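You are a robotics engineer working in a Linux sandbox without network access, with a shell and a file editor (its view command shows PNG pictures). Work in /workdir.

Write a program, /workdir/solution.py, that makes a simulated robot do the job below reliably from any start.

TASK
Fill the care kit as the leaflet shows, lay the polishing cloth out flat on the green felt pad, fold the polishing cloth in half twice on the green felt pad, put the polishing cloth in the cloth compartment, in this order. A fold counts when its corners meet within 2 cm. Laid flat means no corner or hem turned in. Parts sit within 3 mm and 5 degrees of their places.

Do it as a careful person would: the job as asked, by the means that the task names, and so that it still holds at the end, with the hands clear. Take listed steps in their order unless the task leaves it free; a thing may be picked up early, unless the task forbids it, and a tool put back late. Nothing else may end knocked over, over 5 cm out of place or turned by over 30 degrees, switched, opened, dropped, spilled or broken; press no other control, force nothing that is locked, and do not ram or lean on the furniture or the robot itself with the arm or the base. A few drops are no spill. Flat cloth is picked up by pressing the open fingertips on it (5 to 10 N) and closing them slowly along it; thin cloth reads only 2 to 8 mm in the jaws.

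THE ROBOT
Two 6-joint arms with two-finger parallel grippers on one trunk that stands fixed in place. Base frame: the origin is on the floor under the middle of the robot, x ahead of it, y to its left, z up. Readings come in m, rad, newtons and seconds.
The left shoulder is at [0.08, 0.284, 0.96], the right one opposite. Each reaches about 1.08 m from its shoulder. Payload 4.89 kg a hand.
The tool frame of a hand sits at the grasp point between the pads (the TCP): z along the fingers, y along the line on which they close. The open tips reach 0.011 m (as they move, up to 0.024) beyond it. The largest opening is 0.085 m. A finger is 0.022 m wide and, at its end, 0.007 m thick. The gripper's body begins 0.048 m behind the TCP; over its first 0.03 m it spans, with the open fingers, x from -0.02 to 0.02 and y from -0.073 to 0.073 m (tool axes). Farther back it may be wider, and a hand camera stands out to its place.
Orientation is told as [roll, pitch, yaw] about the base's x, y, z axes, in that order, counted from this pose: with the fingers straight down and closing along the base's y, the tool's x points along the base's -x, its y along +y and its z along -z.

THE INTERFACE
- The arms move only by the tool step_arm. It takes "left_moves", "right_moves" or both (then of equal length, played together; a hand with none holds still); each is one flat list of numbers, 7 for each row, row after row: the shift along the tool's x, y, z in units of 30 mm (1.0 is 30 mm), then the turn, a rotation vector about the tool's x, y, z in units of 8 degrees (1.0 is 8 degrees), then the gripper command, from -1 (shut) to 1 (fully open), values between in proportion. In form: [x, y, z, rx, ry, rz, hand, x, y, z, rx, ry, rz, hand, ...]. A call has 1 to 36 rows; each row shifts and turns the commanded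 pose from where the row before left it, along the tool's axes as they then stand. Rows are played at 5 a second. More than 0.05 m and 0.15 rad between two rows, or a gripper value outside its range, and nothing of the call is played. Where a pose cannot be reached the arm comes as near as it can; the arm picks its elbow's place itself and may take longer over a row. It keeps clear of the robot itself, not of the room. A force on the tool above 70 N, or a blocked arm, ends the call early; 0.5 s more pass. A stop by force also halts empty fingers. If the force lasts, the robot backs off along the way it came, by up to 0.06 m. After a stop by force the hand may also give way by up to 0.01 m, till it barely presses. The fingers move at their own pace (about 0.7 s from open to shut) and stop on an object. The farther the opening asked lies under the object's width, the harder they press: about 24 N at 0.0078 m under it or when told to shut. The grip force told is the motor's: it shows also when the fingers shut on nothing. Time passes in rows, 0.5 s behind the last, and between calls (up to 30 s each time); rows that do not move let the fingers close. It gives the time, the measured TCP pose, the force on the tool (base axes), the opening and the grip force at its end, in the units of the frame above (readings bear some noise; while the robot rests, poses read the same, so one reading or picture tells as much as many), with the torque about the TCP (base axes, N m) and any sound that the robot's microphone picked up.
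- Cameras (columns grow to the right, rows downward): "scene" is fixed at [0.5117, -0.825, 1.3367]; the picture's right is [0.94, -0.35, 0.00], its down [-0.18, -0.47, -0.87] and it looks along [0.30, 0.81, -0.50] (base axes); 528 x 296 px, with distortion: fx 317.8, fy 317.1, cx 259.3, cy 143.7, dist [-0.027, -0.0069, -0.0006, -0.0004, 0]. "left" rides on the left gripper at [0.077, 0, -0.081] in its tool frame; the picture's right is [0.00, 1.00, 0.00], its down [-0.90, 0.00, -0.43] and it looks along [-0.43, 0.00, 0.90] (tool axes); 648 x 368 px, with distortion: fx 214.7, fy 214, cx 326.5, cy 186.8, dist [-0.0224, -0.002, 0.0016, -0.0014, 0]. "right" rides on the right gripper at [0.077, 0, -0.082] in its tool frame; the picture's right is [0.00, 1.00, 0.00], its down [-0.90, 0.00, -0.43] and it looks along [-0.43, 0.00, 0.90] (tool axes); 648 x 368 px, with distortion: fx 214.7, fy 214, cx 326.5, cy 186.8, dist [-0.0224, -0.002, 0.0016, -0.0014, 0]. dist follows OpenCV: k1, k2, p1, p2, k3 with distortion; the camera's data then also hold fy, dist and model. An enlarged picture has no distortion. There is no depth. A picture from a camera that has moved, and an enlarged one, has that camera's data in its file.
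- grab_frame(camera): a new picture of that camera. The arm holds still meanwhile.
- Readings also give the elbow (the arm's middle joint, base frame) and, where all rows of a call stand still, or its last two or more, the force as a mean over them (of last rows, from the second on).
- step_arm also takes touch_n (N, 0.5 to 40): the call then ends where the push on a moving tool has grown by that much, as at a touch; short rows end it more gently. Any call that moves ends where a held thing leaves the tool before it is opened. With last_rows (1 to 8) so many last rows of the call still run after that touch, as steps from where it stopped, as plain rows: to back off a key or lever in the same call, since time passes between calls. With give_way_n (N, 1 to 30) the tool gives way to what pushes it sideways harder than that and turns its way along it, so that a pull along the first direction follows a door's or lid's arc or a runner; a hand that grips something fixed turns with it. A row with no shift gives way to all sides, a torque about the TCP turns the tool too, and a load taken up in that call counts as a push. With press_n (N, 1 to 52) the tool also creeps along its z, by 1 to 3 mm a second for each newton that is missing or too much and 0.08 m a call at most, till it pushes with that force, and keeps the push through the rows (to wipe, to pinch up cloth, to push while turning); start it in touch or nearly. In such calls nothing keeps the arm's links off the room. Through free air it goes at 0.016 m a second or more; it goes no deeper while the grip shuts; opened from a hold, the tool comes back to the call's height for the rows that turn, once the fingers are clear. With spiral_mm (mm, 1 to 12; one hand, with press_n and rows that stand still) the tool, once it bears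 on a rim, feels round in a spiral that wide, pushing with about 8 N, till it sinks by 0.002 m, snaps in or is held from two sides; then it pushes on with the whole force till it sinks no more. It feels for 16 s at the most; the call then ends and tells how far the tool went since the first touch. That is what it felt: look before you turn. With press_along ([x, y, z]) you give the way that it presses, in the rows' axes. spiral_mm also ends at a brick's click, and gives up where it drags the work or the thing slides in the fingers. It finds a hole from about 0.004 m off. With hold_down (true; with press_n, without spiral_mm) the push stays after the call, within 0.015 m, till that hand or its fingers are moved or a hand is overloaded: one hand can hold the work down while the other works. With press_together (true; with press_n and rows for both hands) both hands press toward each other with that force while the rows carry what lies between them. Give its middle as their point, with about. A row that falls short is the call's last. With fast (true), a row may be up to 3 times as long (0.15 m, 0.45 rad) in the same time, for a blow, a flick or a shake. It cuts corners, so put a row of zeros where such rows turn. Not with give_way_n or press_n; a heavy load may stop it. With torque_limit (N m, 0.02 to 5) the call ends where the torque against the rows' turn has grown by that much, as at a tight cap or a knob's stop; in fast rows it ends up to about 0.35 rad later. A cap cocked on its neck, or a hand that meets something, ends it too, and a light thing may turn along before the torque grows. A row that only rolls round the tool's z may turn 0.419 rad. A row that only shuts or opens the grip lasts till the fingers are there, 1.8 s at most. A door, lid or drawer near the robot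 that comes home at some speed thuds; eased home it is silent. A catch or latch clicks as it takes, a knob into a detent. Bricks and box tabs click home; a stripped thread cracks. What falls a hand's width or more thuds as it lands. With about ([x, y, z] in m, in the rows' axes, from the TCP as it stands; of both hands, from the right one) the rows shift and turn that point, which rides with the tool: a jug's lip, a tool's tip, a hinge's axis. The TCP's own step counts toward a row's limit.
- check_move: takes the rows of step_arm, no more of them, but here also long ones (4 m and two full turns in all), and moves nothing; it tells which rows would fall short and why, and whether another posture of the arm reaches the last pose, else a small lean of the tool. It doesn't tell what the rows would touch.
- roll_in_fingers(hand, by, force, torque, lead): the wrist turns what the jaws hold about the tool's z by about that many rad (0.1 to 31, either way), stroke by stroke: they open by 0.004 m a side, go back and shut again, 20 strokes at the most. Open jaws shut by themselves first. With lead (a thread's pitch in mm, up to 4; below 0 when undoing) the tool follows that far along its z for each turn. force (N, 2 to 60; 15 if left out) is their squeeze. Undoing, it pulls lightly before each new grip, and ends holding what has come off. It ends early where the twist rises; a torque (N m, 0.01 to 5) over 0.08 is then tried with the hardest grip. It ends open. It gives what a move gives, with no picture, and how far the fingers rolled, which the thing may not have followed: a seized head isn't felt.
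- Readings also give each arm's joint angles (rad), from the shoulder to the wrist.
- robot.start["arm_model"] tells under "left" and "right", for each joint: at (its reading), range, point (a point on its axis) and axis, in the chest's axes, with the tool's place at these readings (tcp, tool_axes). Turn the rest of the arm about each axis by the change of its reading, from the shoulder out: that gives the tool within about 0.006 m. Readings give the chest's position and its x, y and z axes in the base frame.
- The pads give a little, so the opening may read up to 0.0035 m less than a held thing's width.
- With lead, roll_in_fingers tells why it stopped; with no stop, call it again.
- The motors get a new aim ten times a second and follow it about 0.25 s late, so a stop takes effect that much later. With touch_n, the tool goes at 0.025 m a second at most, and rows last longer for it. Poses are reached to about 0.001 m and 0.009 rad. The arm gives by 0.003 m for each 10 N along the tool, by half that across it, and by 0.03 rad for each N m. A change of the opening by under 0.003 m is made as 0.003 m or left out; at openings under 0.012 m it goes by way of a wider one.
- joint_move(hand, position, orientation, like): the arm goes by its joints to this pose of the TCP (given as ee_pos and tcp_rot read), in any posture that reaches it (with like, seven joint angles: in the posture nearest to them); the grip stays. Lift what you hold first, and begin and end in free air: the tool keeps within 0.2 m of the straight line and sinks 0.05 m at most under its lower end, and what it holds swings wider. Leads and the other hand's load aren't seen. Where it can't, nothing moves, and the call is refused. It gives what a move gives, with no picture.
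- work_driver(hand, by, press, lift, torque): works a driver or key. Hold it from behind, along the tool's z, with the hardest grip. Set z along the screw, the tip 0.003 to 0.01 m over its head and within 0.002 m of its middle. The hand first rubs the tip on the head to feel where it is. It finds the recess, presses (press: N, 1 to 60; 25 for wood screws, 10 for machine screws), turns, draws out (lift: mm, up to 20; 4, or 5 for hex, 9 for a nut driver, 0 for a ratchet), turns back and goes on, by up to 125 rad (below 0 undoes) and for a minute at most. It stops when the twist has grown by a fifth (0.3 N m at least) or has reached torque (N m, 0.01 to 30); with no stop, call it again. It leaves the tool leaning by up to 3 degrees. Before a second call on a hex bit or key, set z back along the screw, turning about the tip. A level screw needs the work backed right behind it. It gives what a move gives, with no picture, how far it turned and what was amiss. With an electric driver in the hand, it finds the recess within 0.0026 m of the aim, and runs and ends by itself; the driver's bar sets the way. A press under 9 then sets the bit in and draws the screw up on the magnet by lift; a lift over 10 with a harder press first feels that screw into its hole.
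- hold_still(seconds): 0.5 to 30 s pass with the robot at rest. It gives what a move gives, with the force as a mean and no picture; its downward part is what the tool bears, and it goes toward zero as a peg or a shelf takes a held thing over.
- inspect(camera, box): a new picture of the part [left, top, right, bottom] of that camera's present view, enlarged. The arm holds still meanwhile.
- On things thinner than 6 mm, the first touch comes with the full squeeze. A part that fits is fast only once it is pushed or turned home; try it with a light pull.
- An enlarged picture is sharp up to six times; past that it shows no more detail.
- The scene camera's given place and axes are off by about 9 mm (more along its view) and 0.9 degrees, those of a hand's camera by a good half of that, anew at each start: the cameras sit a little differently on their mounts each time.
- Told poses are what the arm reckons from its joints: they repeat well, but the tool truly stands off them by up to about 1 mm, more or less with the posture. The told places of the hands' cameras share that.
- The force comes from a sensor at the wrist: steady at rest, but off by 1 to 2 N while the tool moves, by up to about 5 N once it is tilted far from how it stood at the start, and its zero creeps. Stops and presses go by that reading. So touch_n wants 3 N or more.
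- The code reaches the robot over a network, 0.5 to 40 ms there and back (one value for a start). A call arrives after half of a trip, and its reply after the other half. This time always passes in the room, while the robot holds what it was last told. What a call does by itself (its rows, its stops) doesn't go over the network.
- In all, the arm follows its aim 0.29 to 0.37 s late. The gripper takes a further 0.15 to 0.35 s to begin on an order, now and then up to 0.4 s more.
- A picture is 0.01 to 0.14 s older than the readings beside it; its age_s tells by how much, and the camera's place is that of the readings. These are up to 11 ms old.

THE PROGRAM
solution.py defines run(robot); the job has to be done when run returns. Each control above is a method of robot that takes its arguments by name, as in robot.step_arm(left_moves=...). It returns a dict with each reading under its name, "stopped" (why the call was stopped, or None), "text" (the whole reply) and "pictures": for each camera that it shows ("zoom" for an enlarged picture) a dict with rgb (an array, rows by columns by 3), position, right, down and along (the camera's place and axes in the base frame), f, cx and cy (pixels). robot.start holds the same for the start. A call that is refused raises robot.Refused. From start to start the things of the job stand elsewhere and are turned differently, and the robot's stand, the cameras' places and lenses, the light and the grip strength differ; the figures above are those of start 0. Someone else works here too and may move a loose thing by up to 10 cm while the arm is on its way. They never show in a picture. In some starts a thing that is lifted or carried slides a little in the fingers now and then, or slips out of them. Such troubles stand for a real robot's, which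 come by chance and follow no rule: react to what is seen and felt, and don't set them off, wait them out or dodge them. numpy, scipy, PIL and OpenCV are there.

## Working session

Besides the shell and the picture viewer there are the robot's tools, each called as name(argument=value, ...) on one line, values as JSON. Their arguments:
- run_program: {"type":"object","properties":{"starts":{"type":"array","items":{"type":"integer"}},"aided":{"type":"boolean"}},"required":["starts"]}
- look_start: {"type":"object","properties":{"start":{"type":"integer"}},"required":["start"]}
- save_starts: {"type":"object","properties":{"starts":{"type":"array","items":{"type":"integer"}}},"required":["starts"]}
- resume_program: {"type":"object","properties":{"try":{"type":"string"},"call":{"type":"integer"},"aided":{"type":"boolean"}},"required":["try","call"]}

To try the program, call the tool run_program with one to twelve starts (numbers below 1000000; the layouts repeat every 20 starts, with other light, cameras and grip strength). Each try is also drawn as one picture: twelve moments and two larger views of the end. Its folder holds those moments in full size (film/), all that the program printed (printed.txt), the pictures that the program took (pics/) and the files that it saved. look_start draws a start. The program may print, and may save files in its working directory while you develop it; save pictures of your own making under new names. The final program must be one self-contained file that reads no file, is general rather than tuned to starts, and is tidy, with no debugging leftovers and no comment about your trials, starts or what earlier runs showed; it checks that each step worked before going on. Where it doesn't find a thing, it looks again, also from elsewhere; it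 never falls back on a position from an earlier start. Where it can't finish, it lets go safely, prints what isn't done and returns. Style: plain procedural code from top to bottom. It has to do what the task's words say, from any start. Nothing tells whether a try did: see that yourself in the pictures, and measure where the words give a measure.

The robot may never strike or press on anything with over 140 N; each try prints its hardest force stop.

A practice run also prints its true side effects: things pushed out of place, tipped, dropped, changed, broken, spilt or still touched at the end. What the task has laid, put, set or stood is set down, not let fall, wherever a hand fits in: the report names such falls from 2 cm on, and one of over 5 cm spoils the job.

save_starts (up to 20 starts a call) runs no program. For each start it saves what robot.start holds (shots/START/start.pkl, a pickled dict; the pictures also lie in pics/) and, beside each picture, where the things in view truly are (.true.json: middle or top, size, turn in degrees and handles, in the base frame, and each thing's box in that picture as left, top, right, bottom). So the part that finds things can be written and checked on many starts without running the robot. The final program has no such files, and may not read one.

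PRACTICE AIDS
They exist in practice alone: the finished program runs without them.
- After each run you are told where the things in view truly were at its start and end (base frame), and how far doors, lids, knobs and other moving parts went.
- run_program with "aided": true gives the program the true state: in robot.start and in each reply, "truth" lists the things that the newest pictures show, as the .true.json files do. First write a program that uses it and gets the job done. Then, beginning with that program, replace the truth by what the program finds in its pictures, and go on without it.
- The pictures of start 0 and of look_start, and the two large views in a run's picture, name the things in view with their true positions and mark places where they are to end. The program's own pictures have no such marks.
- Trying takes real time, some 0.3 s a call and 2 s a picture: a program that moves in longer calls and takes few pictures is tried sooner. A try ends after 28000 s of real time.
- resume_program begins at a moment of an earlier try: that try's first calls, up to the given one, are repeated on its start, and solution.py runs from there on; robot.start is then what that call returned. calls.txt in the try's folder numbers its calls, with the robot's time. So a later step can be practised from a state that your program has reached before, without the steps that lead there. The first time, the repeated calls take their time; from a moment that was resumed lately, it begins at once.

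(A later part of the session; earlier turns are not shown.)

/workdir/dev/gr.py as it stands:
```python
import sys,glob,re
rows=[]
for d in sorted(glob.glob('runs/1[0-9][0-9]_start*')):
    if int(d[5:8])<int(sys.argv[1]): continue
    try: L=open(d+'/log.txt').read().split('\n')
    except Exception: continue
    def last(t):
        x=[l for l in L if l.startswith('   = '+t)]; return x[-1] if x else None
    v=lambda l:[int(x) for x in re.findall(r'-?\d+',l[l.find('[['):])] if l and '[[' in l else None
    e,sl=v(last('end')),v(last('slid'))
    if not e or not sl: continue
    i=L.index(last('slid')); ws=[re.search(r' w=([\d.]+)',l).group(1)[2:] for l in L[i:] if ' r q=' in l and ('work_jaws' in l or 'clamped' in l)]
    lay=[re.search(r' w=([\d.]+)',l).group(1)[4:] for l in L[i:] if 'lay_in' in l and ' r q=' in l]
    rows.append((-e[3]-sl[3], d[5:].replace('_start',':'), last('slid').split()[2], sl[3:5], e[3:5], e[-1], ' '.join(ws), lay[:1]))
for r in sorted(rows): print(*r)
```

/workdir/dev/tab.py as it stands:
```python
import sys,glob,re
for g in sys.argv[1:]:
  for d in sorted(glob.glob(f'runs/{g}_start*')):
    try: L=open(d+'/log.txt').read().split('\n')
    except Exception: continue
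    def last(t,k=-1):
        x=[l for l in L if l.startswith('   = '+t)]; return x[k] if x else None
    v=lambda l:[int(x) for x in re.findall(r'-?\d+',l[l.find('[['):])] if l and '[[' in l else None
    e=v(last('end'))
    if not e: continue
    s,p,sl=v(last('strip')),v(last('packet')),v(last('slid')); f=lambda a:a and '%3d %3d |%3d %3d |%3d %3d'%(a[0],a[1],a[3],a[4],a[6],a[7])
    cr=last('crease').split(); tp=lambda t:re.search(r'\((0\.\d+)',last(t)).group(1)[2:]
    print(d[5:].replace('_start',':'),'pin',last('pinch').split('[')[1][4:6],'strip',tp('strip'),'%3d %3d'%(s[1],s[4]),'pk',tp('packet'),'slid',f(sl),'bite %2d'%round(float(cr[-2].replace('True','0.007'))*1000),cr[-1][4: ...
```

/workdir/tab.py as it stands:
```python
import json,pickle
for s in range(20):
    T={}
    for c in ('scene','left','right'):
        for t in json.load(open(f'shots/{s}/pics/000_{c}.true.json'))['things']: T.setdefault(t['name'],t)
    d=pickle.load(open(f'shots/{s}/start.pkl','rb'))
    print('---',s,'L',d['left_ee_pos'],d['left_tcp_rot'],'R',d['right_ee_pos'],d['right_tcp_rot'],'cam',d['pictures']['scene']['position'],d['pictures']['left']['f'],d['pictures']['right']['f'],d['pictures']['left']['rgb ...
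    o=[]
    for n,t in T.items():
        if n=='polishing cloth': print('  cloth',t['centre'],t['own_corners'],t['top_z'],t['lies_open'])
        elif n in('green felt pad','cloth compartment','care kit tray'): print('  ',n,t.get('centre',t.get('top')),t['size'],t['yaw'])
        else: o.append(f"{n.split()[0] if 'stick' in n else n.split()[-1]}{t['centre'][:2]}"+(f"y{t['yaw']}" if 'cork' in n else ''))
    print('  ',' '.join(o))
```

run_program(starts=[443,444,445,446,447,448,449,450,451,452,453,454], aided=true)

```text
start 443: the program ran to its end; ended at 249 s after 113 calls; force stops 0; side effects: none; picture: runs/134_start443/film.png
truly, at the start (base frame, m): cork block middle [0.653, -0.134, 0.755], turned -90.0 degrees; wax tin middle [0.653, -0.056, 0.756], turned 169.0 degrees; wax brush middle [0.694, -0.377, 0.77], turned 8.0 degrees; oil bottle middle [0.668, -0.221, 0.786], turned -110.0 degrees; yellow wax stick middle [0.636, -0.363, 0.771], turned -131.0 degrees; red wax stick middle [0.735, -0.537, 0.771], turned -172.0 degrees; black wax stick middle [0.673, -0.459, 0.771], turned -133.0 degrees; polishing cloth middle [0.787, 0.511, 0.757], its own corners [[0.694, 0.546, 0.741], [0.695, 0.467, 0.749], [0.872, 0.515, 0.741], [0.86, 0.607, 0.743]], 28% lying open; green felt pad top [0.795, 0.165, 0.743], turned -90.0 degrees; cloth compartment top [0.862, -0.15, 0.746], turned -90.0 degrees; care kit tray middle [0.862, -0.22, 0.757], turned -90.0 degrees; leaflet middle [1.102, -0.262, 0.873], turned -83.0 degrees
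truly, at the end (base frame, m): cork block middle [0.653, -0.134, 0.755], turned -90.0 degrees; wax tin middle [0.653, -0.056, 0.756], turned 169.0 degrees; wax brush middle [0.694, -0.377, 0.77], turned 8.0 degrees; oil bottle middle [0.668, -0.221, 0.786], turned -110.0 degrees; yellow wax stick middle [0.636, -0.363, 0.771], turned -131.0 degrees; red wax stick middle [0.735, -0.537, 0.771], turned -172.0 degrees; black wax stick middle [0.673, -0.459, 0.771], turned -133.0 degrees; polishing cloth middle [0.864, -0.149, 0.749], its own corners [[0.789, -0.08, 0.748], [0.792, -0.084, 0.752], [0.801, -0.077, 0.747], [0.793, -0.082, 0.747]], 24% lying open; green felt pad top [0.795, 0.165, 0.743], turned -90.0 degrees; cloth compartment top [0.862, -0.15, 0.746], turned -90.0 degrees; care kit tray middle [0.862, -0.22, 0.757], turned -90.0 degrees
The job is done.
= strip True [0.269, 0.152] 0.978 (0.756, [[1, 5, 0], [-3, 1, 7], [-293, -5, -14], 'max', 8])
= packet True [0.147, 0.151] 0.968 (0.756, [[0, 4, 0], [2, 1, -2], [-3, 0, 3], 'max', 6])
= slid    = unpin 0.011 [[0, 4, 0], [5, -3, -1], [-2, 2, 2], 'max', 8]
= unpin 0.0036 [[0, 5, 0], [5, -4, -1], [-2, 2, 2], 'max', 8]
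= end True [[-3, 4, -4], [-8, -5, 0], [6, 2, -3], 'max', 12]
249 552

start 444: the program ran to its end; ended at 245 s after 112 calls; force stops 0; side effects: none; picture: runs/134_start444/film.png
truly, at the start (base frame, m): cork block middle [0.689, -0.104, 0.755], turned -93.0 degrees; wax tin middle [0.712, -0.344, 0.756], turned 77.0 degrees; wax brush middle [0.627, -0.329, 0.77], turned -93.0 degrees; oil bottle middle [0.614, -0.265, 0.786], turned -2.0 degrees; yellow wax stick middle [0.714, -0.506, 0.771], turned -4.0 degrees; red wax stick middle [0.717, -0.262, 0.771], turned 30.0 degrees; black wax stick middle [0.898, -0.501, 0.771], turned -16.0 degrees; polishing cloth middle [0.872, 0.437, 0.757], its own corners [[0.802, 0.449, 0.741], [0.786, 0.382, 0.749], [0.955, 0.456, 0.741], [0.882, 0.538, 0.741]], 25% lying open; green felt pad top [0.795, 0.115, 0.743], turned -90.0 degrees; cloth compartment top [0.862, -0.2, 0.746], turned -90.0 degrees; care kit tray middle [0.862, -0.27, 0.757], turned -90.0 degrees
truly, at the end (base frame, m): cork block middle [0.689, -0.104, 0.755], turned -93.0 degrees; wax tin middle [0.712, -0.344, 0.756], turned 77.0 degrees; wax brush middle [0.627, -0.329, 0.77], turned -93.0 degrees; oil bottle middle [0.614, -0.265, 0.786], turned -2.0 degrees; yellow wax stick middle [0.714, -0.506, 0.771], turned -4.0 degrees; red wax stick middle [0.717, -0.262, 0.771], turned 30.0 degrees; black wax stick middle [0.898, -0.501, 0.771], turned -16.0 degrees; polishing cloth middle [0.863, -0.2, 0.749], its own corners [[0.788, -0.132, 0.747], [0.79, -0.135, 0.751], [0.799, -0.129, 0.747], [0.792, -0.134, 0.747]], 25% lying open; green felt pad top [0.795, 0.115, 0.743], turned -90.0 degrees; cloth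 compartment top [0.862, -0.2, 0.746], turned -90.0 degrees; care kit tray middle [0.862, -0.27, 0.757], turned -90.0 degrees
The job is done.
= strip True [0.271, 0.15] 0.985 (0.756, [[1, 3, 1], [-3, 3, 7], [-293, -7, -13], 'max', 8])
= packet True [0.149, 0.151] 0.956 (0.756, [[1, 2, 1], [0, 3, -1], [-2, -2, 2], 'max', 5])
= slid    = unpin 0.01 [[0, 3, 1], [5, -3, -1], [-4, 2, 2], 'max', 8]
= unpin 0.0032 [[0, 3, 1], [5, -2, -1], [-4, 2, 2], 'max', 8]
= end True [[-2, 3, -4], [-7, -5, 0], [6, 2, -2], 'max', 12]
245 541

start 445: the program ran to its end; ended at 283 s after 122 calls; force stops 0; side effects: none; picture: runs/134_start445/film.png
truly, at the start (base frame, m): cork block middle [0.66, -0.166, 0.755], turned 94.0 degrees; wax tin middle [0.7, -0.092, 0.756], turned -87.0 degrees; wax brush middle [0.716, -0.259, 0.77], turned -115.0 degrees; oil bottle middle [0.668, -0.332, 0.786], turned 10.0 degrees; yellow wax stick middle [0.65, -0.481, 0.771], turned 3.0 degrees; red wax stick middle [0.663, -0.244, 0.771], turned 84.0 degrees; black wax stick middle [0.647, -0.393, 0.771], turned 97.0 degrees; polishing cloth middle [0.795, 0.476, 0.756], its own corners [[0.686, 0.485, 0.741], [0.709, 0.412, 0.75], [0.871, 0.496, 0.741], [0.841, 0.581, 0.741]], 29% lying open; green felt pad top [0.795, 0.115, 0.743], turned -90.0 degrees; cloth compartment top [0.862, -0.2, 0.746], turned -90.0 degrees; care kit tray middle [0.862, -0.27, 0.757], turned -90.0 degrees
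truly, at the end (base frame, m): cork block middle [0.66, -0.166, 0.755], turned 94.0 degrees; wax tin middle [0.7, -0.092, 0.756], turned -87.0 degrees; wax brush middle [0.716, -0.259, 0.77], turned -115.0 degrees; oil bottle middle [0.668, -0.332, 0.786], turned 10.0 degrees; yellow wax stick middle [0.65, -0.481, 0.771], turned 3.0 degrees; red wax stick middle [0.663, -0.244, 0.771], turned 84.0 degrees; black wax stick middle [0.647, -0.393, 0.771], turned 97.0 degrees; polishing cloth middle [0.866, -0.197, 0.749], its own corners [[0.803, -0.13, 0.747], [0.796, -0.125, 0.751], [0.793, -0.125, 0.748], [0.797, -0.131, 0.747]], 27% lying open; green felt pad top [0.795, 0.115, 0.743], turned -90.0 degrees; cloth compartment top [0.862, -0.2, 0.746], turned -90.0 degrees; care kit tray middle [0.862, -0.27, 0.757], turned -90.0 degrees
The job is done.
= strip True [0.273, 0.151] 0.975 (0.758, [[-2, 4, 0], [1, 5, 3], [-294, -6, -10], 'max', 6])
= packet True [0.146, 0.15] 0.978 (0.756, [[-3, 4, 0], [5, 1, 0], [-6, 0, 3], 'max', 10])
= slid    = unpin 0.012 [[-3, 4, 0], [3, 0, 0], [-5, 0, 3], 'max', 9]
= unpin 0.0027 [[-2, 4, 0], [3, 0, 0], [-6, 0, 3], 'max', 9]
= end True [[-3, 0, -3], [-6, -1, 0], [6, -6, -2], 'max', 11]
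283 654

start 446: the program ran to its end; ended at 243 s after 113 calls; force stops 0; side effects: none; picture: runs/134_start446/film.png
truly, at the start (base frame, m): cork block middle [0.671, -0.163, 0.755], turned -71.0 degrees; wax tin middle [0.676, -0.055, 0.756], turned -82.0 degrees; wax brush middle [0.715, -0.524, 0.77], turned -51.0 degrees; oil bottle middle [0.717, -0.283, 0.786], turned 118.0 degrees; yellow wax stick middle [0.636, -0.459, 0.771], turned 116.0 degrees; red wax stick middle [0.653, -0.281, 0.771], turned -88.0 degrees; black wax stick middle [0.652, -0.358, 0.771], turned -99.0 degrees; polishing cloth middle [0.813, 0.548, 0.755], its own corners [[0.731, 0.549, 0.741], [0.729, 0.48, 0.75], [0.919, 0.574, 0.741], [0.802, 0.639, 0.741]], 29% lying open; green felt pad top [0.795, 0.165, 0.743], turned -90.0 degrees; cloth compartment top [0.862, -0.15, 0.746], turned -90.0 degrees; care kit tray middle [0.862, -0.22, 0.757], turned -90.0 degrees
truly, at the end (base frame, m): cork block middle [0.671, -0.163, 0.755], turned -71.0 degrees; wax tin middle [0.676, -0.055, 0.756], turned -82.0 degrees; wax brush middle [0.715, -0.524, 0.77], turned -51.0 degrees; oil bottle middle [0.717, -0.283, 0.786], turned 118.0 degrees; yellow wax stick middle [0.636, -0.459, 0.771], turned 116.0 degrees; red wax stick middle [0.653, -0.281, 0.771], turned -88.0 degrees; black wax stick middle [0.652, -0.358, 0.771], turned -99.0 degrees; polishing cloth middle [0.867, -0.147, 0.749], its own corners [[0.795, -0.076, 0.747], [0.797, -0.08, 0.75], [0.807, -0.074, 0.747], [0.799, -0.078, 0.747]], 27% lying open; green felt pad top [0.795, 0.165, 0.743], turned -90.0 degrees; cloth compartment top [0.862, -0.15, 0.746], turned -90.0 degrees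; care kit tray middle [0.862, -0.22, 0.757], turned -90.0 degrees
The job is done.
= strip True [0.27, 0.151] 0.981 (0.757, [[-1, 7, 1], [-5, 4, 5], [-291, -2, -15], 'max', 8])
= packet True [0.149, 0.15] 0.971 (0.756, [[-1, 4, 1], [3, 2, -1], [-2, 2, 3], 'max', 6])
= slid    = unpin 0.012 [[0, 4, 1], [6, -1, 0], [-2, 4, 2], 'max', 9]
= unpin 0.0028 [[0, 5, 1], [5, -1, 0], [-2, 5, 2], 'max', 10]
= end True [[-2, 4, -3], [-8, -4, 0], [7, 2, -2], 'max', 12]
243 499

start 447: the program ran to its end; ended at 246 s after 111 calls; force stops 0; side effects: none; picture: runs/134_start447/film.png
truly, at the start (base frame, m): cork block middle [0.669, -0.192, 0.755], turned 106.0 degrees; wax tin middle [0.67, -0.067, 0.756], turned -107.0 degrees; wax brush middle [0.696, -0.291, 0.77], turned -3.0 degrees; oil bottle middle [0.779, -0.436, 0.786], turned -110.0 degrees; yellow wax stick middle [0.691, -0.342, 0.771], turned -128.0 degrees; red wax stick middle [0.73, -0.413, 0.771], turned 91.0 degrees; black wax stick middle [0.66, -0.5, 0.771], turned 45.0 degrees; polishing cloth middle [0.806, 0.419, 0.756], its own corners [[0.698, 0.436, 0.747], [0.721, 0.362, 0.749], [0.902, 0.429, 0.741], [0.87, 0.509, 0.741]], 29% lying open; green felt pad top [0.795, 0.165, 0.743], turned -90.0 degrees; cloth compartment top [0.862, -0.15, 0.746], turned -90.0 degrees
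truly, at the end (base frame, m): cork block middle [0.669, -0.192, 0.755], turned 106.0 degrees; wax tin middle [0.67, -0.067, 0.756], turned -107.0 degrees; wax brush middle [0.696, -0.291, 0.77], turned -3.0 degrees; oil bottle middle [0.779, -0.436, 0.786], turned -110.0 degrees; yellow wax stick middle [0.691, -0.342, 0.771], turned -128.0 degrees; red wax stick middle [0.73, -0.413, 0.771], turned 91.0 degrees; black wax stick middle [0.66, -0.5, 0.771], turned 45.0 degrees; polishing cloth middle [0.866, -0.15, 0.749], its own corners [[0.79, -0.08, 0.747], [0.794, -0.085, 0.751], [0.804, -0.078, 0.747], [0.793, -0.085, 0.747]], 26% lying open; green felt pad top [0.795, 0.165, 0.743], turned -90.0 degrees; cloth compartment top [0.862, -0.15, 0.746], turned -90.0 degrees; care kit tray middle [0.862, -0.22, 0.757], turned -90.0 degrees
The job is done.
= strip True [0.274, 0.149] 0.986 (0.758, [[4, 4, 1], [-2, 5, 9], [-293, -8, -12], 'max', 10])
= packet True [0.148, 0.15] 0.965 (0.756, [[3, 3, 1], [0, 3, -1], [-2, -2, 2], 'max', 6])
= slid    = unpin 0.013 [[2, 3, 1], [3, -1, -1], [-2, 1, 2], 'max', 5]
= unpin 0.0029 [[3, 4, 1], [4, -1, -1], [-2, 0, 2], 'max', 6]
= end True [[-4, 5, -4], [-11, -7, 0], [6, 1, -2], 'max', 14]
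246 520

start 448: the program ran to its end; ended at 253 s after 121 calls; force stops 0; side effects: none; picture: runs/134_start448/film.png
truly, at the start (base frame, m): cork block middle [0.735, -0.18, 0.755], turned 99.0 degrees; wax tin middle [0.702, -0.076, 0.756], turned 173.0 degrees; wax brush middle [0.838, -0.513, 0.77], turned -90.0 degrees; oil bottle middle [0.725, -0.264, 0.786], turned 82.0 degrees; yellow wax stick middle [0.784, -0.277, 0.771], turned -104.0 degrees; red wax stick middle [0.683, -0.375, 0.771], turned 87.0 degrees; black wax stick middle [0.84, -0.419, 0.771], turned 63.0 degrees; polishing cloth middle [0.831, 0.504, 0.756], its own corners [[0.73, 0.5, 0.741], [0.766, 0.43, 0.749], [0.912, 0.546, 0.741], [0.797, 0.59, 0.741]], 26% lying open; green felt pad top [0.845, 0.165, 0.743], turned -90.0 degrees; cloth compartment top [0.912, -0.15, 0.746], turned -90.0 degrees
truly, at the end (base frame, m): cork block middle [0.735, -0.18, 0.755], turned 99.0 degrees; wax tin middle [0.702, -0.076, 0.756], turned 173.0 degrees; wax brush middle [0.838, -0.513, 0.77], turned -90.0 degrees; oil bottle middle [0.725, -0.264, 0.786], turned 82.0 degrees; yellow wax stick middle [0.784, -0.277, 0.771], turned -104.0 degrees; red wax stick middle [0.683, -0.375, 0.771], turned 87.0 degrees; black wax stick middle [0.84, -0.419, 0.771], turned 63.0 degrees; polishing cloth middle [0.917, -0.15, 0.749], its own corners [[0.844, -0.078, 0.748], [0.847, -0.081, 0.752], [0.856, -0.077, 0.747], [0.848, -0.084, 0.747]], 26% lying open; green felt pad top [0.845, 0.165, 0.743], turned -90.0 degrees; cloth compartment top [0.912, -0.15, 0.746], turned -90.0 degrees; care kit tray middle [0.912, -0.22, 0.757], turned -90.0 degrees
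The job is done.
= strip True [0.273, 0.151] 0.974 (0.757, [[2, 2, 0], [-1, 2, 8], [-292, -8, -11], 'max', 8])
= packet True [0.147, 0.151] 0.967 (0.755, [[2, 1, 1], [1, 1, -1], [-6, -1, 2], 'max', 8])
= slid    = unpin 0.012 [[1, 1, 1], [4, -3, 0], [-4, 2, 2], 'max', 8]
= unpin 0.0024 [[1, 1, 1], [3, -4, 0], [-4, 2, 2], 'max', 7]
= unpin 0.0036 [[1, 1, 1], [3, -4, 0], [-4, 2, 2], 'max', 7]
= end True [[-3, 3, -4], [-8, -7, 0], [6, -1, -3], 'max', 12]
253 579

start 449: the program ran to its end; ended at 269 s after 128 calls; force stops 0; side effects: none; picture: runs/134_start449/film.png
truly, at the start (base frame, m): cork block middle [0.683, -0.308, 0.755], turned -81.0 degrees; wax tin middle [0.653, -0.19, 0.756], turned -100.0 degrees; wax brush middle [0.663, -0.402, 0.77], turned 107.0 degrees; oil bottle middle [0.723, -0.177, 0.786], turned -174.0 degrees; yellow wax stick middle [0.704, -0.62, 0.771], turned 46.0 degrees; red wax stick middle [0.72, -0.23, 0.771], turned -95.0 degrees; black wax stick middle [0.698, -0.546, 0.771], turned -170.0 degrees; polishing cloth middle [0.758, 0.36, 0.756], its own corners [[0.654, 0.396, 0.743], [0.664, 0.324, 0.751], [0.854, 0.337, 0.741], [0.802, 0.465, 0.741]], 30% lying open; green felt pad top [0.795, 0.065, 0.743], turned -90.0 degrees; cloth compartment top [0.862, -0.25, 0.746], turned -90.0 degrees; care kit tray middle [0.862, -0.32, 0.757], turned -90.0 degrees
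truly, at the end (base frame, m): cork block middle [0.683, -0.308, 0.755], turned -81.0 degrees; wax tin middle [0.653, -0.19, 0.756], turned -100.0 degrees; wax brush middle [0.663, -0.402, 0.77], turned 107.0 degrees; oil bottle middle [0.723, -0.177, 0.786], turned -174.0 degrees; yellow wax stick middle [0.704, -0.62, 0.771], turned 46.0 degrees; red wax stick middle [0.72, -0.23, 0.771], turned -95.0 degrees; black wax stick middle [0.698, -0.546, 0.771], turned -170.0 degrees; polishing cloth middle [0.868, -0.247, 0.749], its own corners [[0.792, -0.179, 0.747], [0.79, -0.186, 0.75], [0.804, -0.176, 0.747], [0.795, -0.185, 0.747]], 27% lying open; green felt pad top [0.795, 0.065, 0.743], turned -90.0 degrees; cloth compartment top [0.862, -0.25, 0.746], turned -90.0 degrees; care kit tray middle [0.862, -0.32, 0.757], turned -90.0 degrees
The job is done.
= strip True [0.273, 0.152] 0.97 (0.755, [[-1, 7, 2], [-6, -1, 4], [-292, -2, -16], 'max', 7])
= packet True [0.149, 0.151] 0.974 (0.755, [[-1, 5, 0], [3, 0, -1], [-2, 2, 4], 'max', 8])
= slid    = unpin 0.01 [[-1, 5, 0], [4, -2, 0], [-2, 4, 3], 'max', 9]
= unpin 0.0024 [[-1, 6, 0], [3, -1, 0], [-1, 4, 3], 'max', 8]
= unpin 0.0028 [[-1, 6, 0], [4, -1, 0], [-2, 4, 3], 'max', 9]
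= end True [[2, 7, -3], [-9, -9, 0], [8, 2, -2], 'max', 17]
269 595

start 450: the program ran to its end; ended at 241 s after 111 calls; force stops 0; side effects: none; picture: runs/134_start450/film.png
truly, at the start (base frame, m): cork block middle [0.698, -0.188, 0.755], turned -95.0 degrees; wax tin middle [0.645, -0.095, 0.756], turned -58.0 degrees; wax brush middle [0.684, -0.551, 0.77], turned -96.0 degrees; oil bottle middle [0.675, -0.259, 0.786], turned -121.0 degrees; yellow wax stick middle [0.71, -0.388, 0.771], turned -129.0 degrees; red wax stick middle [0.71, -0.329, 0.771], turned -61.0 degrees; black wax stick middle [0.617, -0.228, 0.771], turned 140.0 degrees; polishing cloth middle [0.843, 0.473, 0.758], its own corners [[0.76, 0.499, 0.742], [0.764, 0.425, 0.755], [0.949, 0.477, 0.741], [0.847, 0.566, 0.741]], 26% lying open; green felt pad top [0.795, 0.115, 0.743], turned -90.0 degrees; cloth compartment top [0.862, -0.2, 0.746], turned -90.0 degrees; care kit tray middle [0.862, -0.27, 0.757], turned -90.0 degrees
truly, at the end (base frame, m): cork block middle [0.698, -0.188, 0.755], turned -95.0 degrees; wax tin middle [0.645, -0.095, 0.756], turned -58.0 degrees; wax brush middle [0.684, -0.551, 0.77], turned -96.0 degrees; oil bottle middle [0.675, -0.259, 0.786], turned -121.0 degrees; yellow wax stick middle [0.71, -0.388, 0.771], turned -129.0 degrees; red wax stick middle [0.71, -0.329, 0.771], turned -61.0 degrees; black wax stick middle [0.617, -0.228, 0.771], turned 140.0 degrees; polishing cloth middle [0.863, -0.197, 0.749], its own corners [[0.789, -0.124, 0.749], [0.791, -0.131, 0.75], [0.8, -0.126, 0.747], [0.793, -0.13, 0.747]], 26% lying open; green felt pad top [0.795, 0.115, 0.743], turned -90.0 degrees; cloth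 compartment top [0.862, -0.2, 0.746], turned -90.0 degrees; care kit tray middle [0.862, -0.27, 0.757], turned -90.0 degrees
The job is done.
= strip True [0.271, 0.151] 0.986 (0.756, [[1, 4, 0], [-1, 4, 6], [-293, -3, -12], 'max', 7])
= packet True [0.148, 0.153] 0.966 (0.757, [[1, 4, 0], [1, 1, 0], [-6, 0, 4], 'max', 8])
= slid    = unpin 0.011 [[0, 5, 0], [3, 0, -1], [-4, 2, 4], 'max', 9]
= unpin 0.0036 [[1, 5, 0], [3, 0, -1], [-4, 2, 4], 'max', 8]
= end True [[-2, 7, -1], [-7, -4, 0], [6, 0, -2], 'max', 11]
241 494

start 451: the program ran to its end; ended at 247 s after 112 calls; force stops 0; side effects: none; picture: runs/134_start451/film.png
truly, at the start (base frame, m): cork block middle [0.687, -0.068, 0.755], turned -80.0 degrees; wax tin middle [0.674, -0.245, 0.756], turned -44.0 degrees; wax brush middle [0.73, -0.421, 0.77], turned -133.0 degrees; oil bottle middle [0.691, -0.147, 0.786], turned -55.0 degrees; yellow wax stick middle [0.627, -0.153, 0.771], turned -46.0 degrees; red wax stick middle [0.636, -0.349, 0.771], turned -123.0 degrees; black wax stick middle [0.728, -0.326, 0.771], turned -25.0 degrees; polishing cloth middle [0.772, 0.597, 0.755], its own corners [[0.661, 0.58, 0.741], [0.707, 0.512, 0.748], [0.853, 0.634, 0.741], [0.731, 0.681, 0.741]], 33% lying open; green felt pad top [0.795, 0.215, 0.743], turned -90.0 degrees; cloth compartment top [0.862, -0.1, 0.746], turned -90.0 degrees; care kit tray middle [0.862, -0.17, 0.757], turned -90.0 degrees
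truly, at the end (base frame, m): cork block middle [0.687, -0.068, 0.755], turned -80.0 degrees; wax tin middle [0.674, -0.245, 0.756], turned -44.0 degrees; wax brush middle [0.73, -0.421, 0.77], turned -133.0 degrees; oil bottle middle [0.691, -0.147, 0.786], turned -55.0 degrees; yellow wax stick middle [0.627, -0.153, 0.771], turned -46.0 degrees; red wax stick middle [0.636, -0.349, 0.771], turned -123.0 degrees; black wax stick middle [0.728, -0.326, 0.771], turned -25.0 degrees; polishing cloth middle [0.866, -0.099, 0.749], its own corners [[0.79, -0.029, 0.749], [0.795, -0.032, 0.758], [0.802, -0.03, 0.747], [0.792, -0.037, 0.748]], 26% lying open; green felt pad top [0.795, 0.215, 0.743], turned -90.0 degrees; cloth compartment top [0.862, -0.1, 0.746], turned -90.0 degrees; care kit tray middle [0.862, -0.17, 0.757], turned -90.0 degrees
The job is done.
= strip True [0.274, 0.15] 0.98 (0.757, [[2, 5, 0], [-2, 4, 8], [-293, -8, -11], 'max', 9])
= packet True [0.148, 0.151] 0.96 (0.756, [[1, 5, 1], [-1, 4, 0], [-5, 0, 2], 'max', 7])
= slid    = unpin 0.011 [[2, 5, 1], [2, 0, -1], [-4, 2, 2], 'max', 7]
= unpin 0.0029 [[2, 5, 1], [2, 1, -1], [-4, 2, 2], 'max', 6]
= end True [[-5, 3, -9], [-10, -7, 1], [4, -3, -6], 'max', 13]
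247 545

start 452: the program ran to its end; ended at 244 s after 111 calls; force stops 0; side effects: none; picture: runs/134_start452/film.png
truly, at the start (base frame, m): cork block middle [0.693, -0.183, 0.755], turned -90.0 degrees; wax tin middle [0.608, -0.107, 0.756], turned 171.0 degrees; wax brush middle [0.687, -0.263, 0.77], turned -115.0 degrees; oil bottle middle [0.705, -0.106, 0.786], turned -70.0 degrees; yellow wax stick middle [0.617, -0.214, 0.771], turned -132.0 degrees; red wax stick middle [0.688, -0.433, 0.771], turned 63.0 degrees; black wax stick middle [0.63, -0.259, 0.771], turned 6.0 degrees; polishing cloth middle [0.754, 0.422, 0.755], its own corners [[0.666, 0.444, 0.741], [0.669, 0.364, 0.75], [0.848, 0.44, 0.741], [0.768, 0.529, 0.741]], 28% lying open; green felt pad top [0.795, 0.115, 0.743], turned -90.0 degrees; cloth compartment top [0.862, -0.2, 0.746], turned -90.0 degrees; care kit tray middle [0.862, -0.27, 0.757], turned -90.0 degrees
truly, at the end (base frame, m): cork block middle [0.693, -0.183, 0.755], turned -90.0 degrees; wax tin middle [0.608, -0.107, 0.756], turned 171.0 degrees; wax brush middle [0.687, -0.263, 0.77], turned -115.0 degrees; oil bottle middle [0.705, -0.106, 0.786], turned -70.0 degrees; yellow wax stick middle [0.617, -0.214, 0.771], turned -132.0 degrees; red wax stick middle [0.688, -0.433, 0.771], turned 63.0 degrees; black wax stick middle [0.63, -0.259, 0.771], turned 6.0 degrees; polishing cloth middle [0.864, -0.201, 0.749], its own corners [[0.789, -0.13, 0.747], [0.788, -0.142, 0.751], [0.799, -0.13, 0.747], [0.791, -0.138, 0.747]], 25% lying open; green felt pad top [0.795, 0.115, 0.743], turned -90.0 degrees; cloth compartment top [0.862, -0.2, 0.746], turned -90.0 degrees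; care kit tray middle [0.862, -0.27, 0.757], turned -90.0 degrees
The job is done.
= strip True [0.275, 0.152] 0.971 (0.755, [[2, 5, 0], [-3, 1, 8], [-294, -4, -10], 'max', 9])
= packet True [0.148, 0.152] 0.966 (0.755, [[1, 4, 1], [1, 0, -1], [-3, 3, 2], 'max', 7])
= slid    = unpin 0.011 [[2, 5, 1], [5, -4, -1], [-4, 6, 2], 'max', 12]
= unpin 0.0032 [[1, 4, 1], [5, -4, -1], [-4, 5, 2], 'max', 11]
= end True [[1, 12, -4], [-8, -8, 0], [6, 2, -2], 'max', 17]
244 544

start 453: the program ran to its end; ended at 251 s after 114 calls; force stops 0; side effects: none; picture: runs/134_start453/film.png
truly, at the start (base frame, m): cork block middle [0.644, -0.224, 0.755], turned -180.0 degrees; wax tin middle [0.677, -0.13, 0.756], turned -87.0 degrees; wax brush middle [0.691, -0.362, 0.77], turned -79.0 degrees; oil bottle middle [0.619, -0.343, 0.786], turned 49.0 degrees; yellow wax stick middle [0.722, -0.232, 0.771], turned -28.0 degrees; red wax stick middle [0.699, -0.518, 0.771], turned -107.0 degrees; black wax stick middle [0.669, -0.432, 0.771], turned -18.0 degrees; polishing cloth middle [0.833, 0.373, 0.757], its own corners [[0.734, 0.395, 0.741], [0.748, 0.313, 0.749], [0.925, 0.394, 0.743], [0.815, 0.469, 0.741]], 28% lying open; green felt pad top [0.795, 0.115, 0.743], turned -90.0 degrees; cloth compartment top [0.862, -0.2, 0.746], turned -90.0 degrees; care kit tray middle [0.862, -0.27, 0.757], turned -90.0 degrees
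truly, at the end (base frame, m): cork block middle [0.644, -0.224, 0.755], turned -180.0 degrees; wax tin middle [0.677, -0.13, 0.756], turned -87.0 degrees; wax brush middle [0.691, -0.362, 0.77], turned -79.0 degrees; oil bottle middle [0.619, -0.343, 0.786], turned 49.0 degrees; yellow wax stick middle [0.742, -0.225, 0.768], turned -94.0 degrees; red wax stick middle [0.699, -0.518, 0.771], turned -107.0 degrees; black wax stick middle [0.669, -0.432, 0.771], turned -18.0 degrees; polishing cloth middle [0.864, -0.198, 0.749], its own corners [[0.788, -0.13, 0.748], [0.791, -0.132, 0.752], [0.798, -0.13, 0.747], [0.792, -0.131, 0.747]], 26% lying open; green felt pad top [0.795, 0.115, 0.743], turned -90.0 degrees; cloth compartment top [0.862, -0.2, 0.746], turned -90.0 degrees; care kit tray middle [0.862, -0.27, 0.757], turned -90.0 degrees
The job is done.
! #59 t=130.8 pinch_middles/pinch l q=[0.9243,   w=0.0021 stopped in row 3 (right hand): the held thing left the tool;
! #59 t=130.8 pinch_middles/pinch r q=[0.6719,   w=0.0021 stopped in row 3 (right hand): the held thing left the tool;
= strip True [0.271, 0.15] 0.989 (0.754, [[-1, 3, 1], [-6, -2, 6], [-292, 2, -14], 'max', 9])
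= packet True [0.148, 0.151] 0.976 (0.756, [[-1, 3, 1], [2, -1, 0], [0, 2, 4], 'max', 6])
= slid    = unpin 0.011 [[-1, 3, 1], [3, -3, 0], [-1, 2, 4], 'max', 7]
= unpin 0.0032 [[-1, 3, 1], [3, -3, 0], [-1, 2, 4], 'max', 7]
= end True [[-3, 2, -4], [-6, -1, 0], [6, 0, -3], 'max', 10]
251 560

start 454: the program ran to its end; ended at 239 s after 111 calls; force stops 0; side effects: none; picture: runs/134_start454/film.png
truly, at the start (base frame, m): cork block middle [0.66, -0.125, 0.755], turned 68.0 degrees; wax tin middle [0.701, -0.293, 0.756], turned 47.0 degrees; wax brush middle [0.713, -0.377, 0.77], turned -84.0 degrees; oil bottle middle [0.769, -0.482, 0.786], turned -110.0 degrees; yellow wax stick middle [0.635, -0.289, 0.771], turned 92.0 degrees; red wax stick middle [0.773, -0.532, 0.771], turned 103.0 degrees; black wax stick middle [0.706, -0.501, 0.771], turned 132.0 degrees; polishing cloth middle [0.752, 0.403, 0.755], its own corners [[0.633, 0.423, 0.743], [0.657, 0.356, 0.751], [0.837, 0.411, 0.741], [0.787, 0.506, 0.745]], 30% lying open; green felt pad top [0.795, 0.115, 0.743], turned -90.0 degrees; cloth compartment top [0.862, -0.2, 0.746], turned -90.0 degrees; care kit tray middle [0.862, -0.27, 0.757], turned -90.0 degrees
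truly, at the end (base frame, m): cork block middle [0.66, -0.125, 0.755], turned 68.0 degrees; wax tin middle [0.701, -0.293, 0.756], turned 47.0 degrees; wax brush middle [0.713, -0.377, 0.77], turned -84.0 degrees; oil bottle middle [0.769, -0.482, 0.786], turned -110.0 degrees; yellow wax stick middle [0.635, -0.289, 0.771], turned 92.0 degrees; red wax stick middle [0.773, -0.532, 0.771], turned 103.0 degrees; black wax stick middle [0.706, -0.501, 0.771], turned 132.0 degrees; polishing cloth middle [0.862, -0.2, 0.749], its own corners [[0.787, -0.132, 0.747], [0.79, -0.136, 0.75], [0.799, -0.129, 0.747], [0.791, -0.132, 0.747]], 25% lying open; green felt pad top [0.795, 0.115, 0.743], turned -90.0 degrees; cloth compartment top [0.862, -0.2, 0.746], turned -90.0 degrees; care kit tray middle [0.862, -0.27, 0.757], turned -90.0 degrees
The job is done.
= strip True [0.273, 0.15] 0.979 (0.758, [[0, 5, 0], [-3, 7, 7], [-292, -10, -12], 'max', 10])
= packet True [0.149, 0.15] 0.972 (0.756, [[-1, 4, 0], [6, 4, 0], [-2, -2, 3], 'max', 8])
= slid    = unpin 0.009 [[0, 4, 0], [7, 0, -1], [-2, 0, 2], 'max', 7]
= unpin 0.0029 [[0, 4, 0], [6, 0, -1], [-3, 0, 2], 'max', 7]
= end True [[-3, 4, -3], [-8, -3, 0], [6, 4, -2], 'max', 12]
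239 512
```

```bash
cd /workdir; python3 dev/gr.py 134; python3 dev/tab.py 134
```

```text
1 134:454 = [7, 0] [-8, -3] 12 0032 ['29']
2 134:444 = [5, -3] [-7, -5] 12 0032 ['32']
2 134:446 = [6, -1] [-8, -4] 12 0028 ['23']
3 134:443 = [5, -3] [-8, -5] 12 0039 ['36']
3 134:445 = [3, 0] [-6, -1] 11 0027 ['24']
3 134:452 = [5, -4] [-8, -8] 17 0032 ['27']
3 134:453 = [3, -3] [-6, -1] 10 0032 ['28']
4 134:448 = [4, -3] [-8, -7] 12 0027 0489 0036 ['33']
4 134:450 = [3, 0] [-7, -4] 11 0036 ['36']
5 134:449 = [4, -2] [-9, -9] 17 0028 0489 0028 ['28']
8 134:447 = [3, -1] [-11, -7] 14 0029 ['23']
8 134:451 = [2, 0] [-10, -7] 13 0029 ['29']
134:443 pin 21 strip 756   5   1 pk 756 slid   0   4 |  5  -3 | -2   2 bite  7 36 end  -3   4 | -8  -5 |  6   2 = 12
134:444 pin 19 strip 756   3   3 pk 756 slid   0   3 |  5  -3 | -4   2 bite  7 32 end  -2   3 | -7  -5 |  6   2 = 12
134:445 pin 21 strip 758   4   5 pk 756 slid  -3   4 |  3   0 | -5   0 bite  7 27 end  -3   0 | -6  -1 |  6  -6 = 11
134:446 pin 21 strip 757   7   4 pk 756 slid   0   4 |  6  -1 | -2   4 bite  7 28 end  -2   4 | -8  -4 |  7   2 = 12
134:447 pin 2, strip 758   4   5 pk 756 slid   2   3 |  3  -1 | -2   1 bite  7 29 end  -4   5 |-11  -7 |  6   1 = 14
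134:448 pin 21 strip 757   2   2 pk 755 slid   1   1 |  4  -3 | -4   2 bite 22 36 end  -3   3 | -8  -7 |  6  -1 = 12
134:449 pin 2, strip 755   7  -1 pk 755 slid  -1   5 |  4  -2 | -2   4 bite 22 28 end   2   7 | -9  -9 |  8   2 = 17
134:450 pin 2, strip 756   4   4 pk 757 slid   0   5 |  3   0 | -4   2 bite  7 36 end  -2   7 | -7  -4 |  6   0 = 11
134:451 pin 19 strip 757   5   4 pk 756 slid   2   5 |  2   0 | -4   2 bite  7 29 end  -5   3 |-10  -7 |  4  -3 = 13
134:452 pin 21 strip 755   5   1 pk 755 slid   2   5 |  5  -4 | -4   6 bite  7 32 end   1  12 | -8  -8 |  6   2 = 17
134:453 pin 21 strip 754   3  -2 pk 756 slid  -1   3 |  3  -3 | -1   2 bite  7 32 end  -3   2 | -6  -1 |  6   0 = 10
134:454 pin 2, strip 758   5   7 pk 756 slid   0   4 |  7   0 | -2   0 bite  6 29 end  -3   4 | -8  -3 |  6   4 = 12
```

```bash
cd /workdir
cp -r src dev/src_134; grep -n '!\|bottle' runs/127_start435/log.txt | cut -c1-200 | head -50; echo; grep -n '!\|bottle' runs/127_start442/log.txt | cut -c1-200 | head -50
```

```text
29:   spot {'cork block': 4, 'wax tin': 2, 'wax brush': 0, 'oil bottle': 2, 'red wax stick': 1, 'yellow wax stick': 1, 'black wax stick': 2}
41:   ! DROP wax tin wall [-0.116, -0.022, 0.075]
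52:   spot {'cork block': 5, 'wax tin': 6, 'wax brush': 3, 'oil bottle': 2, 'red wax stick': 22, 'yellow wax stick': 1, 'black wax stick': 3}
55:   ! lying wax tin [0.712, -0.279, 0.74, 3.122] 0.62 [0.712, -0.278, 0.768]
59:   ! lying wax tin [0.713, -0.279, 0.74, 3.12] 0.67 [0.712, -0.278, 0.768]
63:   ! lying wax tin [0.719, -0.285, 0.74, 1.471] 0.4 [0.712, -0.278, 0.768]
82:   spot {'cork block': 3, 'wax tin': 6, 'wax brush': 3, 'oil bottle': 2, 'red wax stick': 19, 'yellow wax stick': 1, 'black wax stick': 3}
85:   ! lying wax tin [0.714, -0.272, 0.74, 3.107] 0.71 [0.713, -0.271, 0.768]
89:   ! lying wax tin [0.713, -0.272, 0.74, 3.111] 0.69 [0.713, -0.271, 0.768]
93:   ! lying wax tin [0.714, -0.27, 0.74, 3.102] 0.6 [0.713, -0.271, 0.768]
97:   ! lying wax tin [0.714, -0.272, 0.74, 3.11] 0.73 [0.713, -0.271, 0.768]
111:   spot {'cork block': 3, 'wax tin': 11, 'wax brush': 1, 'oil bottle': 1, 'red wax stick': 21, 'yellow wax stick': 1, 'black wax stick': 1}
114:   ! lying wax tin [0.713, -0.272, 0.74, 3.109] 0.69 [0.713, -0.271, 0.768]
118:   ! lying wax tin [0.713, -0.272, 0.74, 3.112] 0.67 [0.713, -0.271, 0.768]
122:   ! lying wax tin [0.713, -0.27, 0.74, 3.104] 0.6 [0.713, -0.271, 0.768]
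126:   ! lying wax tin [0.713, -0.272, 0.74, 3.107] 0.75 [0.713, -0.271, 0.768]
128:   ! grasp ([0.71, -0.271, 0.737, 0.0, 0.0, 0.0], np.float64(0.076))
133:   ! fetch False
142:   spot {'cork block': 5, 'wax tin': 5, 'wax brush': 3, 'oil bottle': 3, 'red wax stick': 21, 'yellow wax stick': 1, 'black wax stick': 2}
145:   ! lying wax tin [0.714, -0.272, 0.74, 3.108] 0.71 [0.713, -0.271, 0.768]
149:   ! lying wax tin [0.713, -0.272, 0.74, 3.112] 0.69 [0.713, -0.271, 0.768]
153:   ! lying wax tin [0.7, -0.282, 0.74, 4.62] 0.43 [0.713, -0.271, 0.768]
164:   ! lump wax tin ([0.71, -0.276, 0.776], [0.036, 0.06, 0.088]) [0.713, -0.271, 0.768]
173:   ! lump wax tin ([0.713, -0.273, 0.77], [0.034, 0.058, 0.076]) [0.713, -0.271, 0.768]
174:   ! grasp ([0.713, -0.273, 0.74, -1.571, 0.0, 0.0], np.float64(0.054))
184:   ! fetch True
193:   spot {'cork block': 5, 'wax tin': 15, 'wax brush': 2, 'oil bottle': 1, 'red wax stick': 22, 'yellow wax stick': 1, 'black wax stick': 2}
196:   ! lying wax tin [0.687, -0.007, 0.743, 3.163] 0.69 [0.687, -0.007, 0.771]
200:   ! lying wax tin [0.687, -0.009, 0.743, 3.167] 0.94 [0.687, -0.007, 0.771]
212:   ! stand_up wax tin True
229:   ! ok wax tin 207
271:   fit oil bottle [0.6964, -0.4454, 0.7395, 0.0] 0.9 err [0.4, 0.6] [0.696, -0.446, 0.786]
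279:   ! DROP oil bottle wall [-0.115, -0.165, 0.097]
284:   ! sight_tray [0.8593, -0.2684, 0.7395, -0.0046]
294:   ! lying oil bottle [0.719, -0.433, 0.74, -0.002] 0.7 [0.69, -0.433, 0.757]
295:   fit oil bottle [0.6846, -0.4362, 0.7395, 0.0] 0.47 err [-5.4, -3.2] [0.69, -0.433, 0.757]
306:   ! stand_up oil bottle True
310:   fit oil bottle [0.6645, 0.0031, 0.7425, 0.0] 0.55 err None None
317:   tray True [0.862, -0.2693, 0.7395, -0.0003] [('oil bottle', [0.854, -0.403, 0.849], 11.0), ('care kit tray', [0.862, -0.269, 0.757], -90.0)]
318:   held oil bottle [-8.6, 0.4, 1.1] 11.0
319:   ! held oil bottle [-8.6, 0.4, 1.1]
327:   ! ok oil bottle 72
334:   ! sight_tray [0.8608, -0.2697, 0.7395, -0.0035]
344:   ! lying red wax stick [0.727, -0.344, 0.74, 5.438] 0.89 [0.727, -0.343, 0.749]
346:   ! grasp ([0.722, -0.346, 0.741, 0.524, 0.0, 0.0], np.float64(0.072))
356:   ! fetch True
359:   ! sight_tray [0.8609, -0.2696, 0.7395, -0.0021]
369:   ! lying red wax stick [0.689, -0.003, 0.743, 5.435] 0.9 [0.689, -0.003, 0.752]
381:   ! stand_up red wax stick True
409:   ! DROP yellow wax stick over [-0.089, -0.114, 0.128]

29:   spot {'cork block': 3, 'wax tin': 1, 'wax brush': 0, 'oil bottle': 4, 'red wax stick': 2, 'yellow wax stick': 3, 'black wax stick': 1}
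47:   spot {'cork block': 2, 'wax tin': 1, 'wax brush': 1, 'oil bottle': 5, 'red wax stick': 1, 'yellow wax stick': 3, 'black wax stick': 4}
50:   ! lying wax tin [0.73, -0.095, 0.739, 4.502] 0.47 [0.731, -0.081, 0.756]
63:   ! DROP wax tin wall [-0.116, 0.083, 0.074]
74:   spot {'cork block': 2, 'wax brush': 1, 'oil bottle': 5, 'red wax stick': 1, 'yellow wax stick': 2, 'black wax stick': 1}
84:   ! lump wax tin ([0.782, -0.141, 0.781], [0.052, 0.064, 0.092]) [0.782, -0.14, 0.785]
93:   ! lump wax tin ([0.794, -0.148, 0.773], [0.044, 0.058, 0.074]) [0.782, -0.14, 0.785]
94:   ! grasp ([0.785, -0.157, 0.739, 0.349, 0.0, 0.0], np.float64(0.052))
99:   ! fetch False
108:   spot {'cork block': 8, 'wax brush': 1, 'oil bottle': 6, 'red wax stick': 2, 'yellow wax stick': 3, 'black wax stick': 4}
111:   ! lying wax tin [0.789, -0.143, 0.739, 0.464] 0.79 [0.783, -0.141, 0.785]
128:   ! lying wax tin [0.778, -0.174, 0.739, 1.571] 0.0 [0.783, -0.141, 0.785]
132:   tray True [0.9121, -0.2199, 0.7393, -0.0007] [('wax tin', [0.783, -0.141, 0.785], -88.0), ('oil bottle', [0.671, -0.068, 0.786], -131.0), ('black wax stick', [0.677, -0.156, 0.771], 173.0), ('c
135:   tray True [0.9122, -0.2205, 0.7393, -0.0011] [('wax tin', [0.783, -0.141, 0.785], -88.0), ('oil bottle', [0.671, -0.068, 0.786], -131.0), ('black wax stick', [0.677, -0.156, 0.771], 173.0), ('c
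138:   tray True [0.9121, -0.2201, 0.7393, -0.0011] [('wax tin', [0.783, -0.141, 0.785], -88.0), ('oil bottle', [0.671, -0.068, 0.786], -131.0), ('black wax stick', [0.677, -0.156, 0.771], 173.0), ('c
139:   ! lump wax tin ([0.804, -0.152, 0.763], [0.008, 0.012, 0.012]) [0.783, -0.141, 0.785]
148:   ! lump wax tin ([0.8, -0.147, 0.768], [0.032, 0.054, 0.062]) [0.783, -0.141, 0.785]
149:   ! grasp ([0.801, -0.145, 0.77, -0.349, 0.0, 0.0], np.float64(0.076))
160:   ! fetch True
169:   spot {'cork block': 3, 'wax tin': 4, 'wax brush': 1, 'oil bottle': 5, 'red wax stick': 1, 'yellow wax stick': 2, 'black wax stick': 1}
172:   ! lying wax tin [0.712, 0.055, 0.742, 5.825] 0.52 [0.718, 0.051, 0.759]
196:   ! ok wax tin 205
238:   fit oil bottle [0.6715, -0.0674, 0.7393, 0.0] 0.9 err [0.5, 0.6] [0.671, -0.068, 0.786]
246:   ! DROP oil bottle wall [-0.109, -0.004, 0.095]
251:   ! sight_tray [0.9121, -0.2197, 0.7393, -0.0031]
261:   ! lying oil bottle [0.778, -0.222, 0.739, -0.005] 0.81 [0.748, -0.222, 0.757]
262:   fit oil bottle [0.7435, -0.2188, 0.7393, 0.0] 0.49 err [-4.5, 3.2] [0.748, -0.222, 0.757]
273:   ! stand_up oil bottle True
277:   fit oil bottle [0.7118, 0.0522, 0.7423, 0.0] 0.6 err [7.8, -2.8] [0.704, 0.055, 0.788]
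284:   tray True [0.9123, -0.2188, 0.7393, -0.003] [('oil bottle', [0.908, -0.355, 0.847], -52.0), ('care kit tray', [0.912, -0.219, 0.757], -90.0)]
285:   held oil bottle [-8.0, -0.4, -0.4] -52.0
286:   ! held oil bottle [-8.0, -0.4, -0.4]
294:   ! ok oil bottle 76
338:   ! DROP black wax stick over [-0.09, -0.085, 0.129]
342:   ! sight_tray [0.9119, -0.2195, 0.7393, -0.0044]
359:   ! lump black wax stick ([0.852, -0.303, 0.777], [0.06, 0.02, 0.028]) [0.85, -0.302, 0.785]
368:   ! lump black wax stick ([0.853, -0.302, 0.778], [0.062, 0.018, 0.032]) [0.85, -0.302, 0.785]
369:   ! grasp ([0.851, -0.299, 0.769, -1.571, 0.0, 0.0], np.float64(0.082))
379:   ! fetch True
382:   ! sight_tray [0.9123, -0.2199, 0.7393, -0.0032]
392:   ! lying black wax stick [0.737, 0.047, 0.742, 6.026] 0.49 [0.734, 0.041, 0.752]
395:   ! lying black wax stick [0.735, 0.051, 0.742, 6.245] 0.69 [0.734, 0.041, 0.752]
406:   ! stand_up black wax stick True
423:   ! ok black wax stick 124
```

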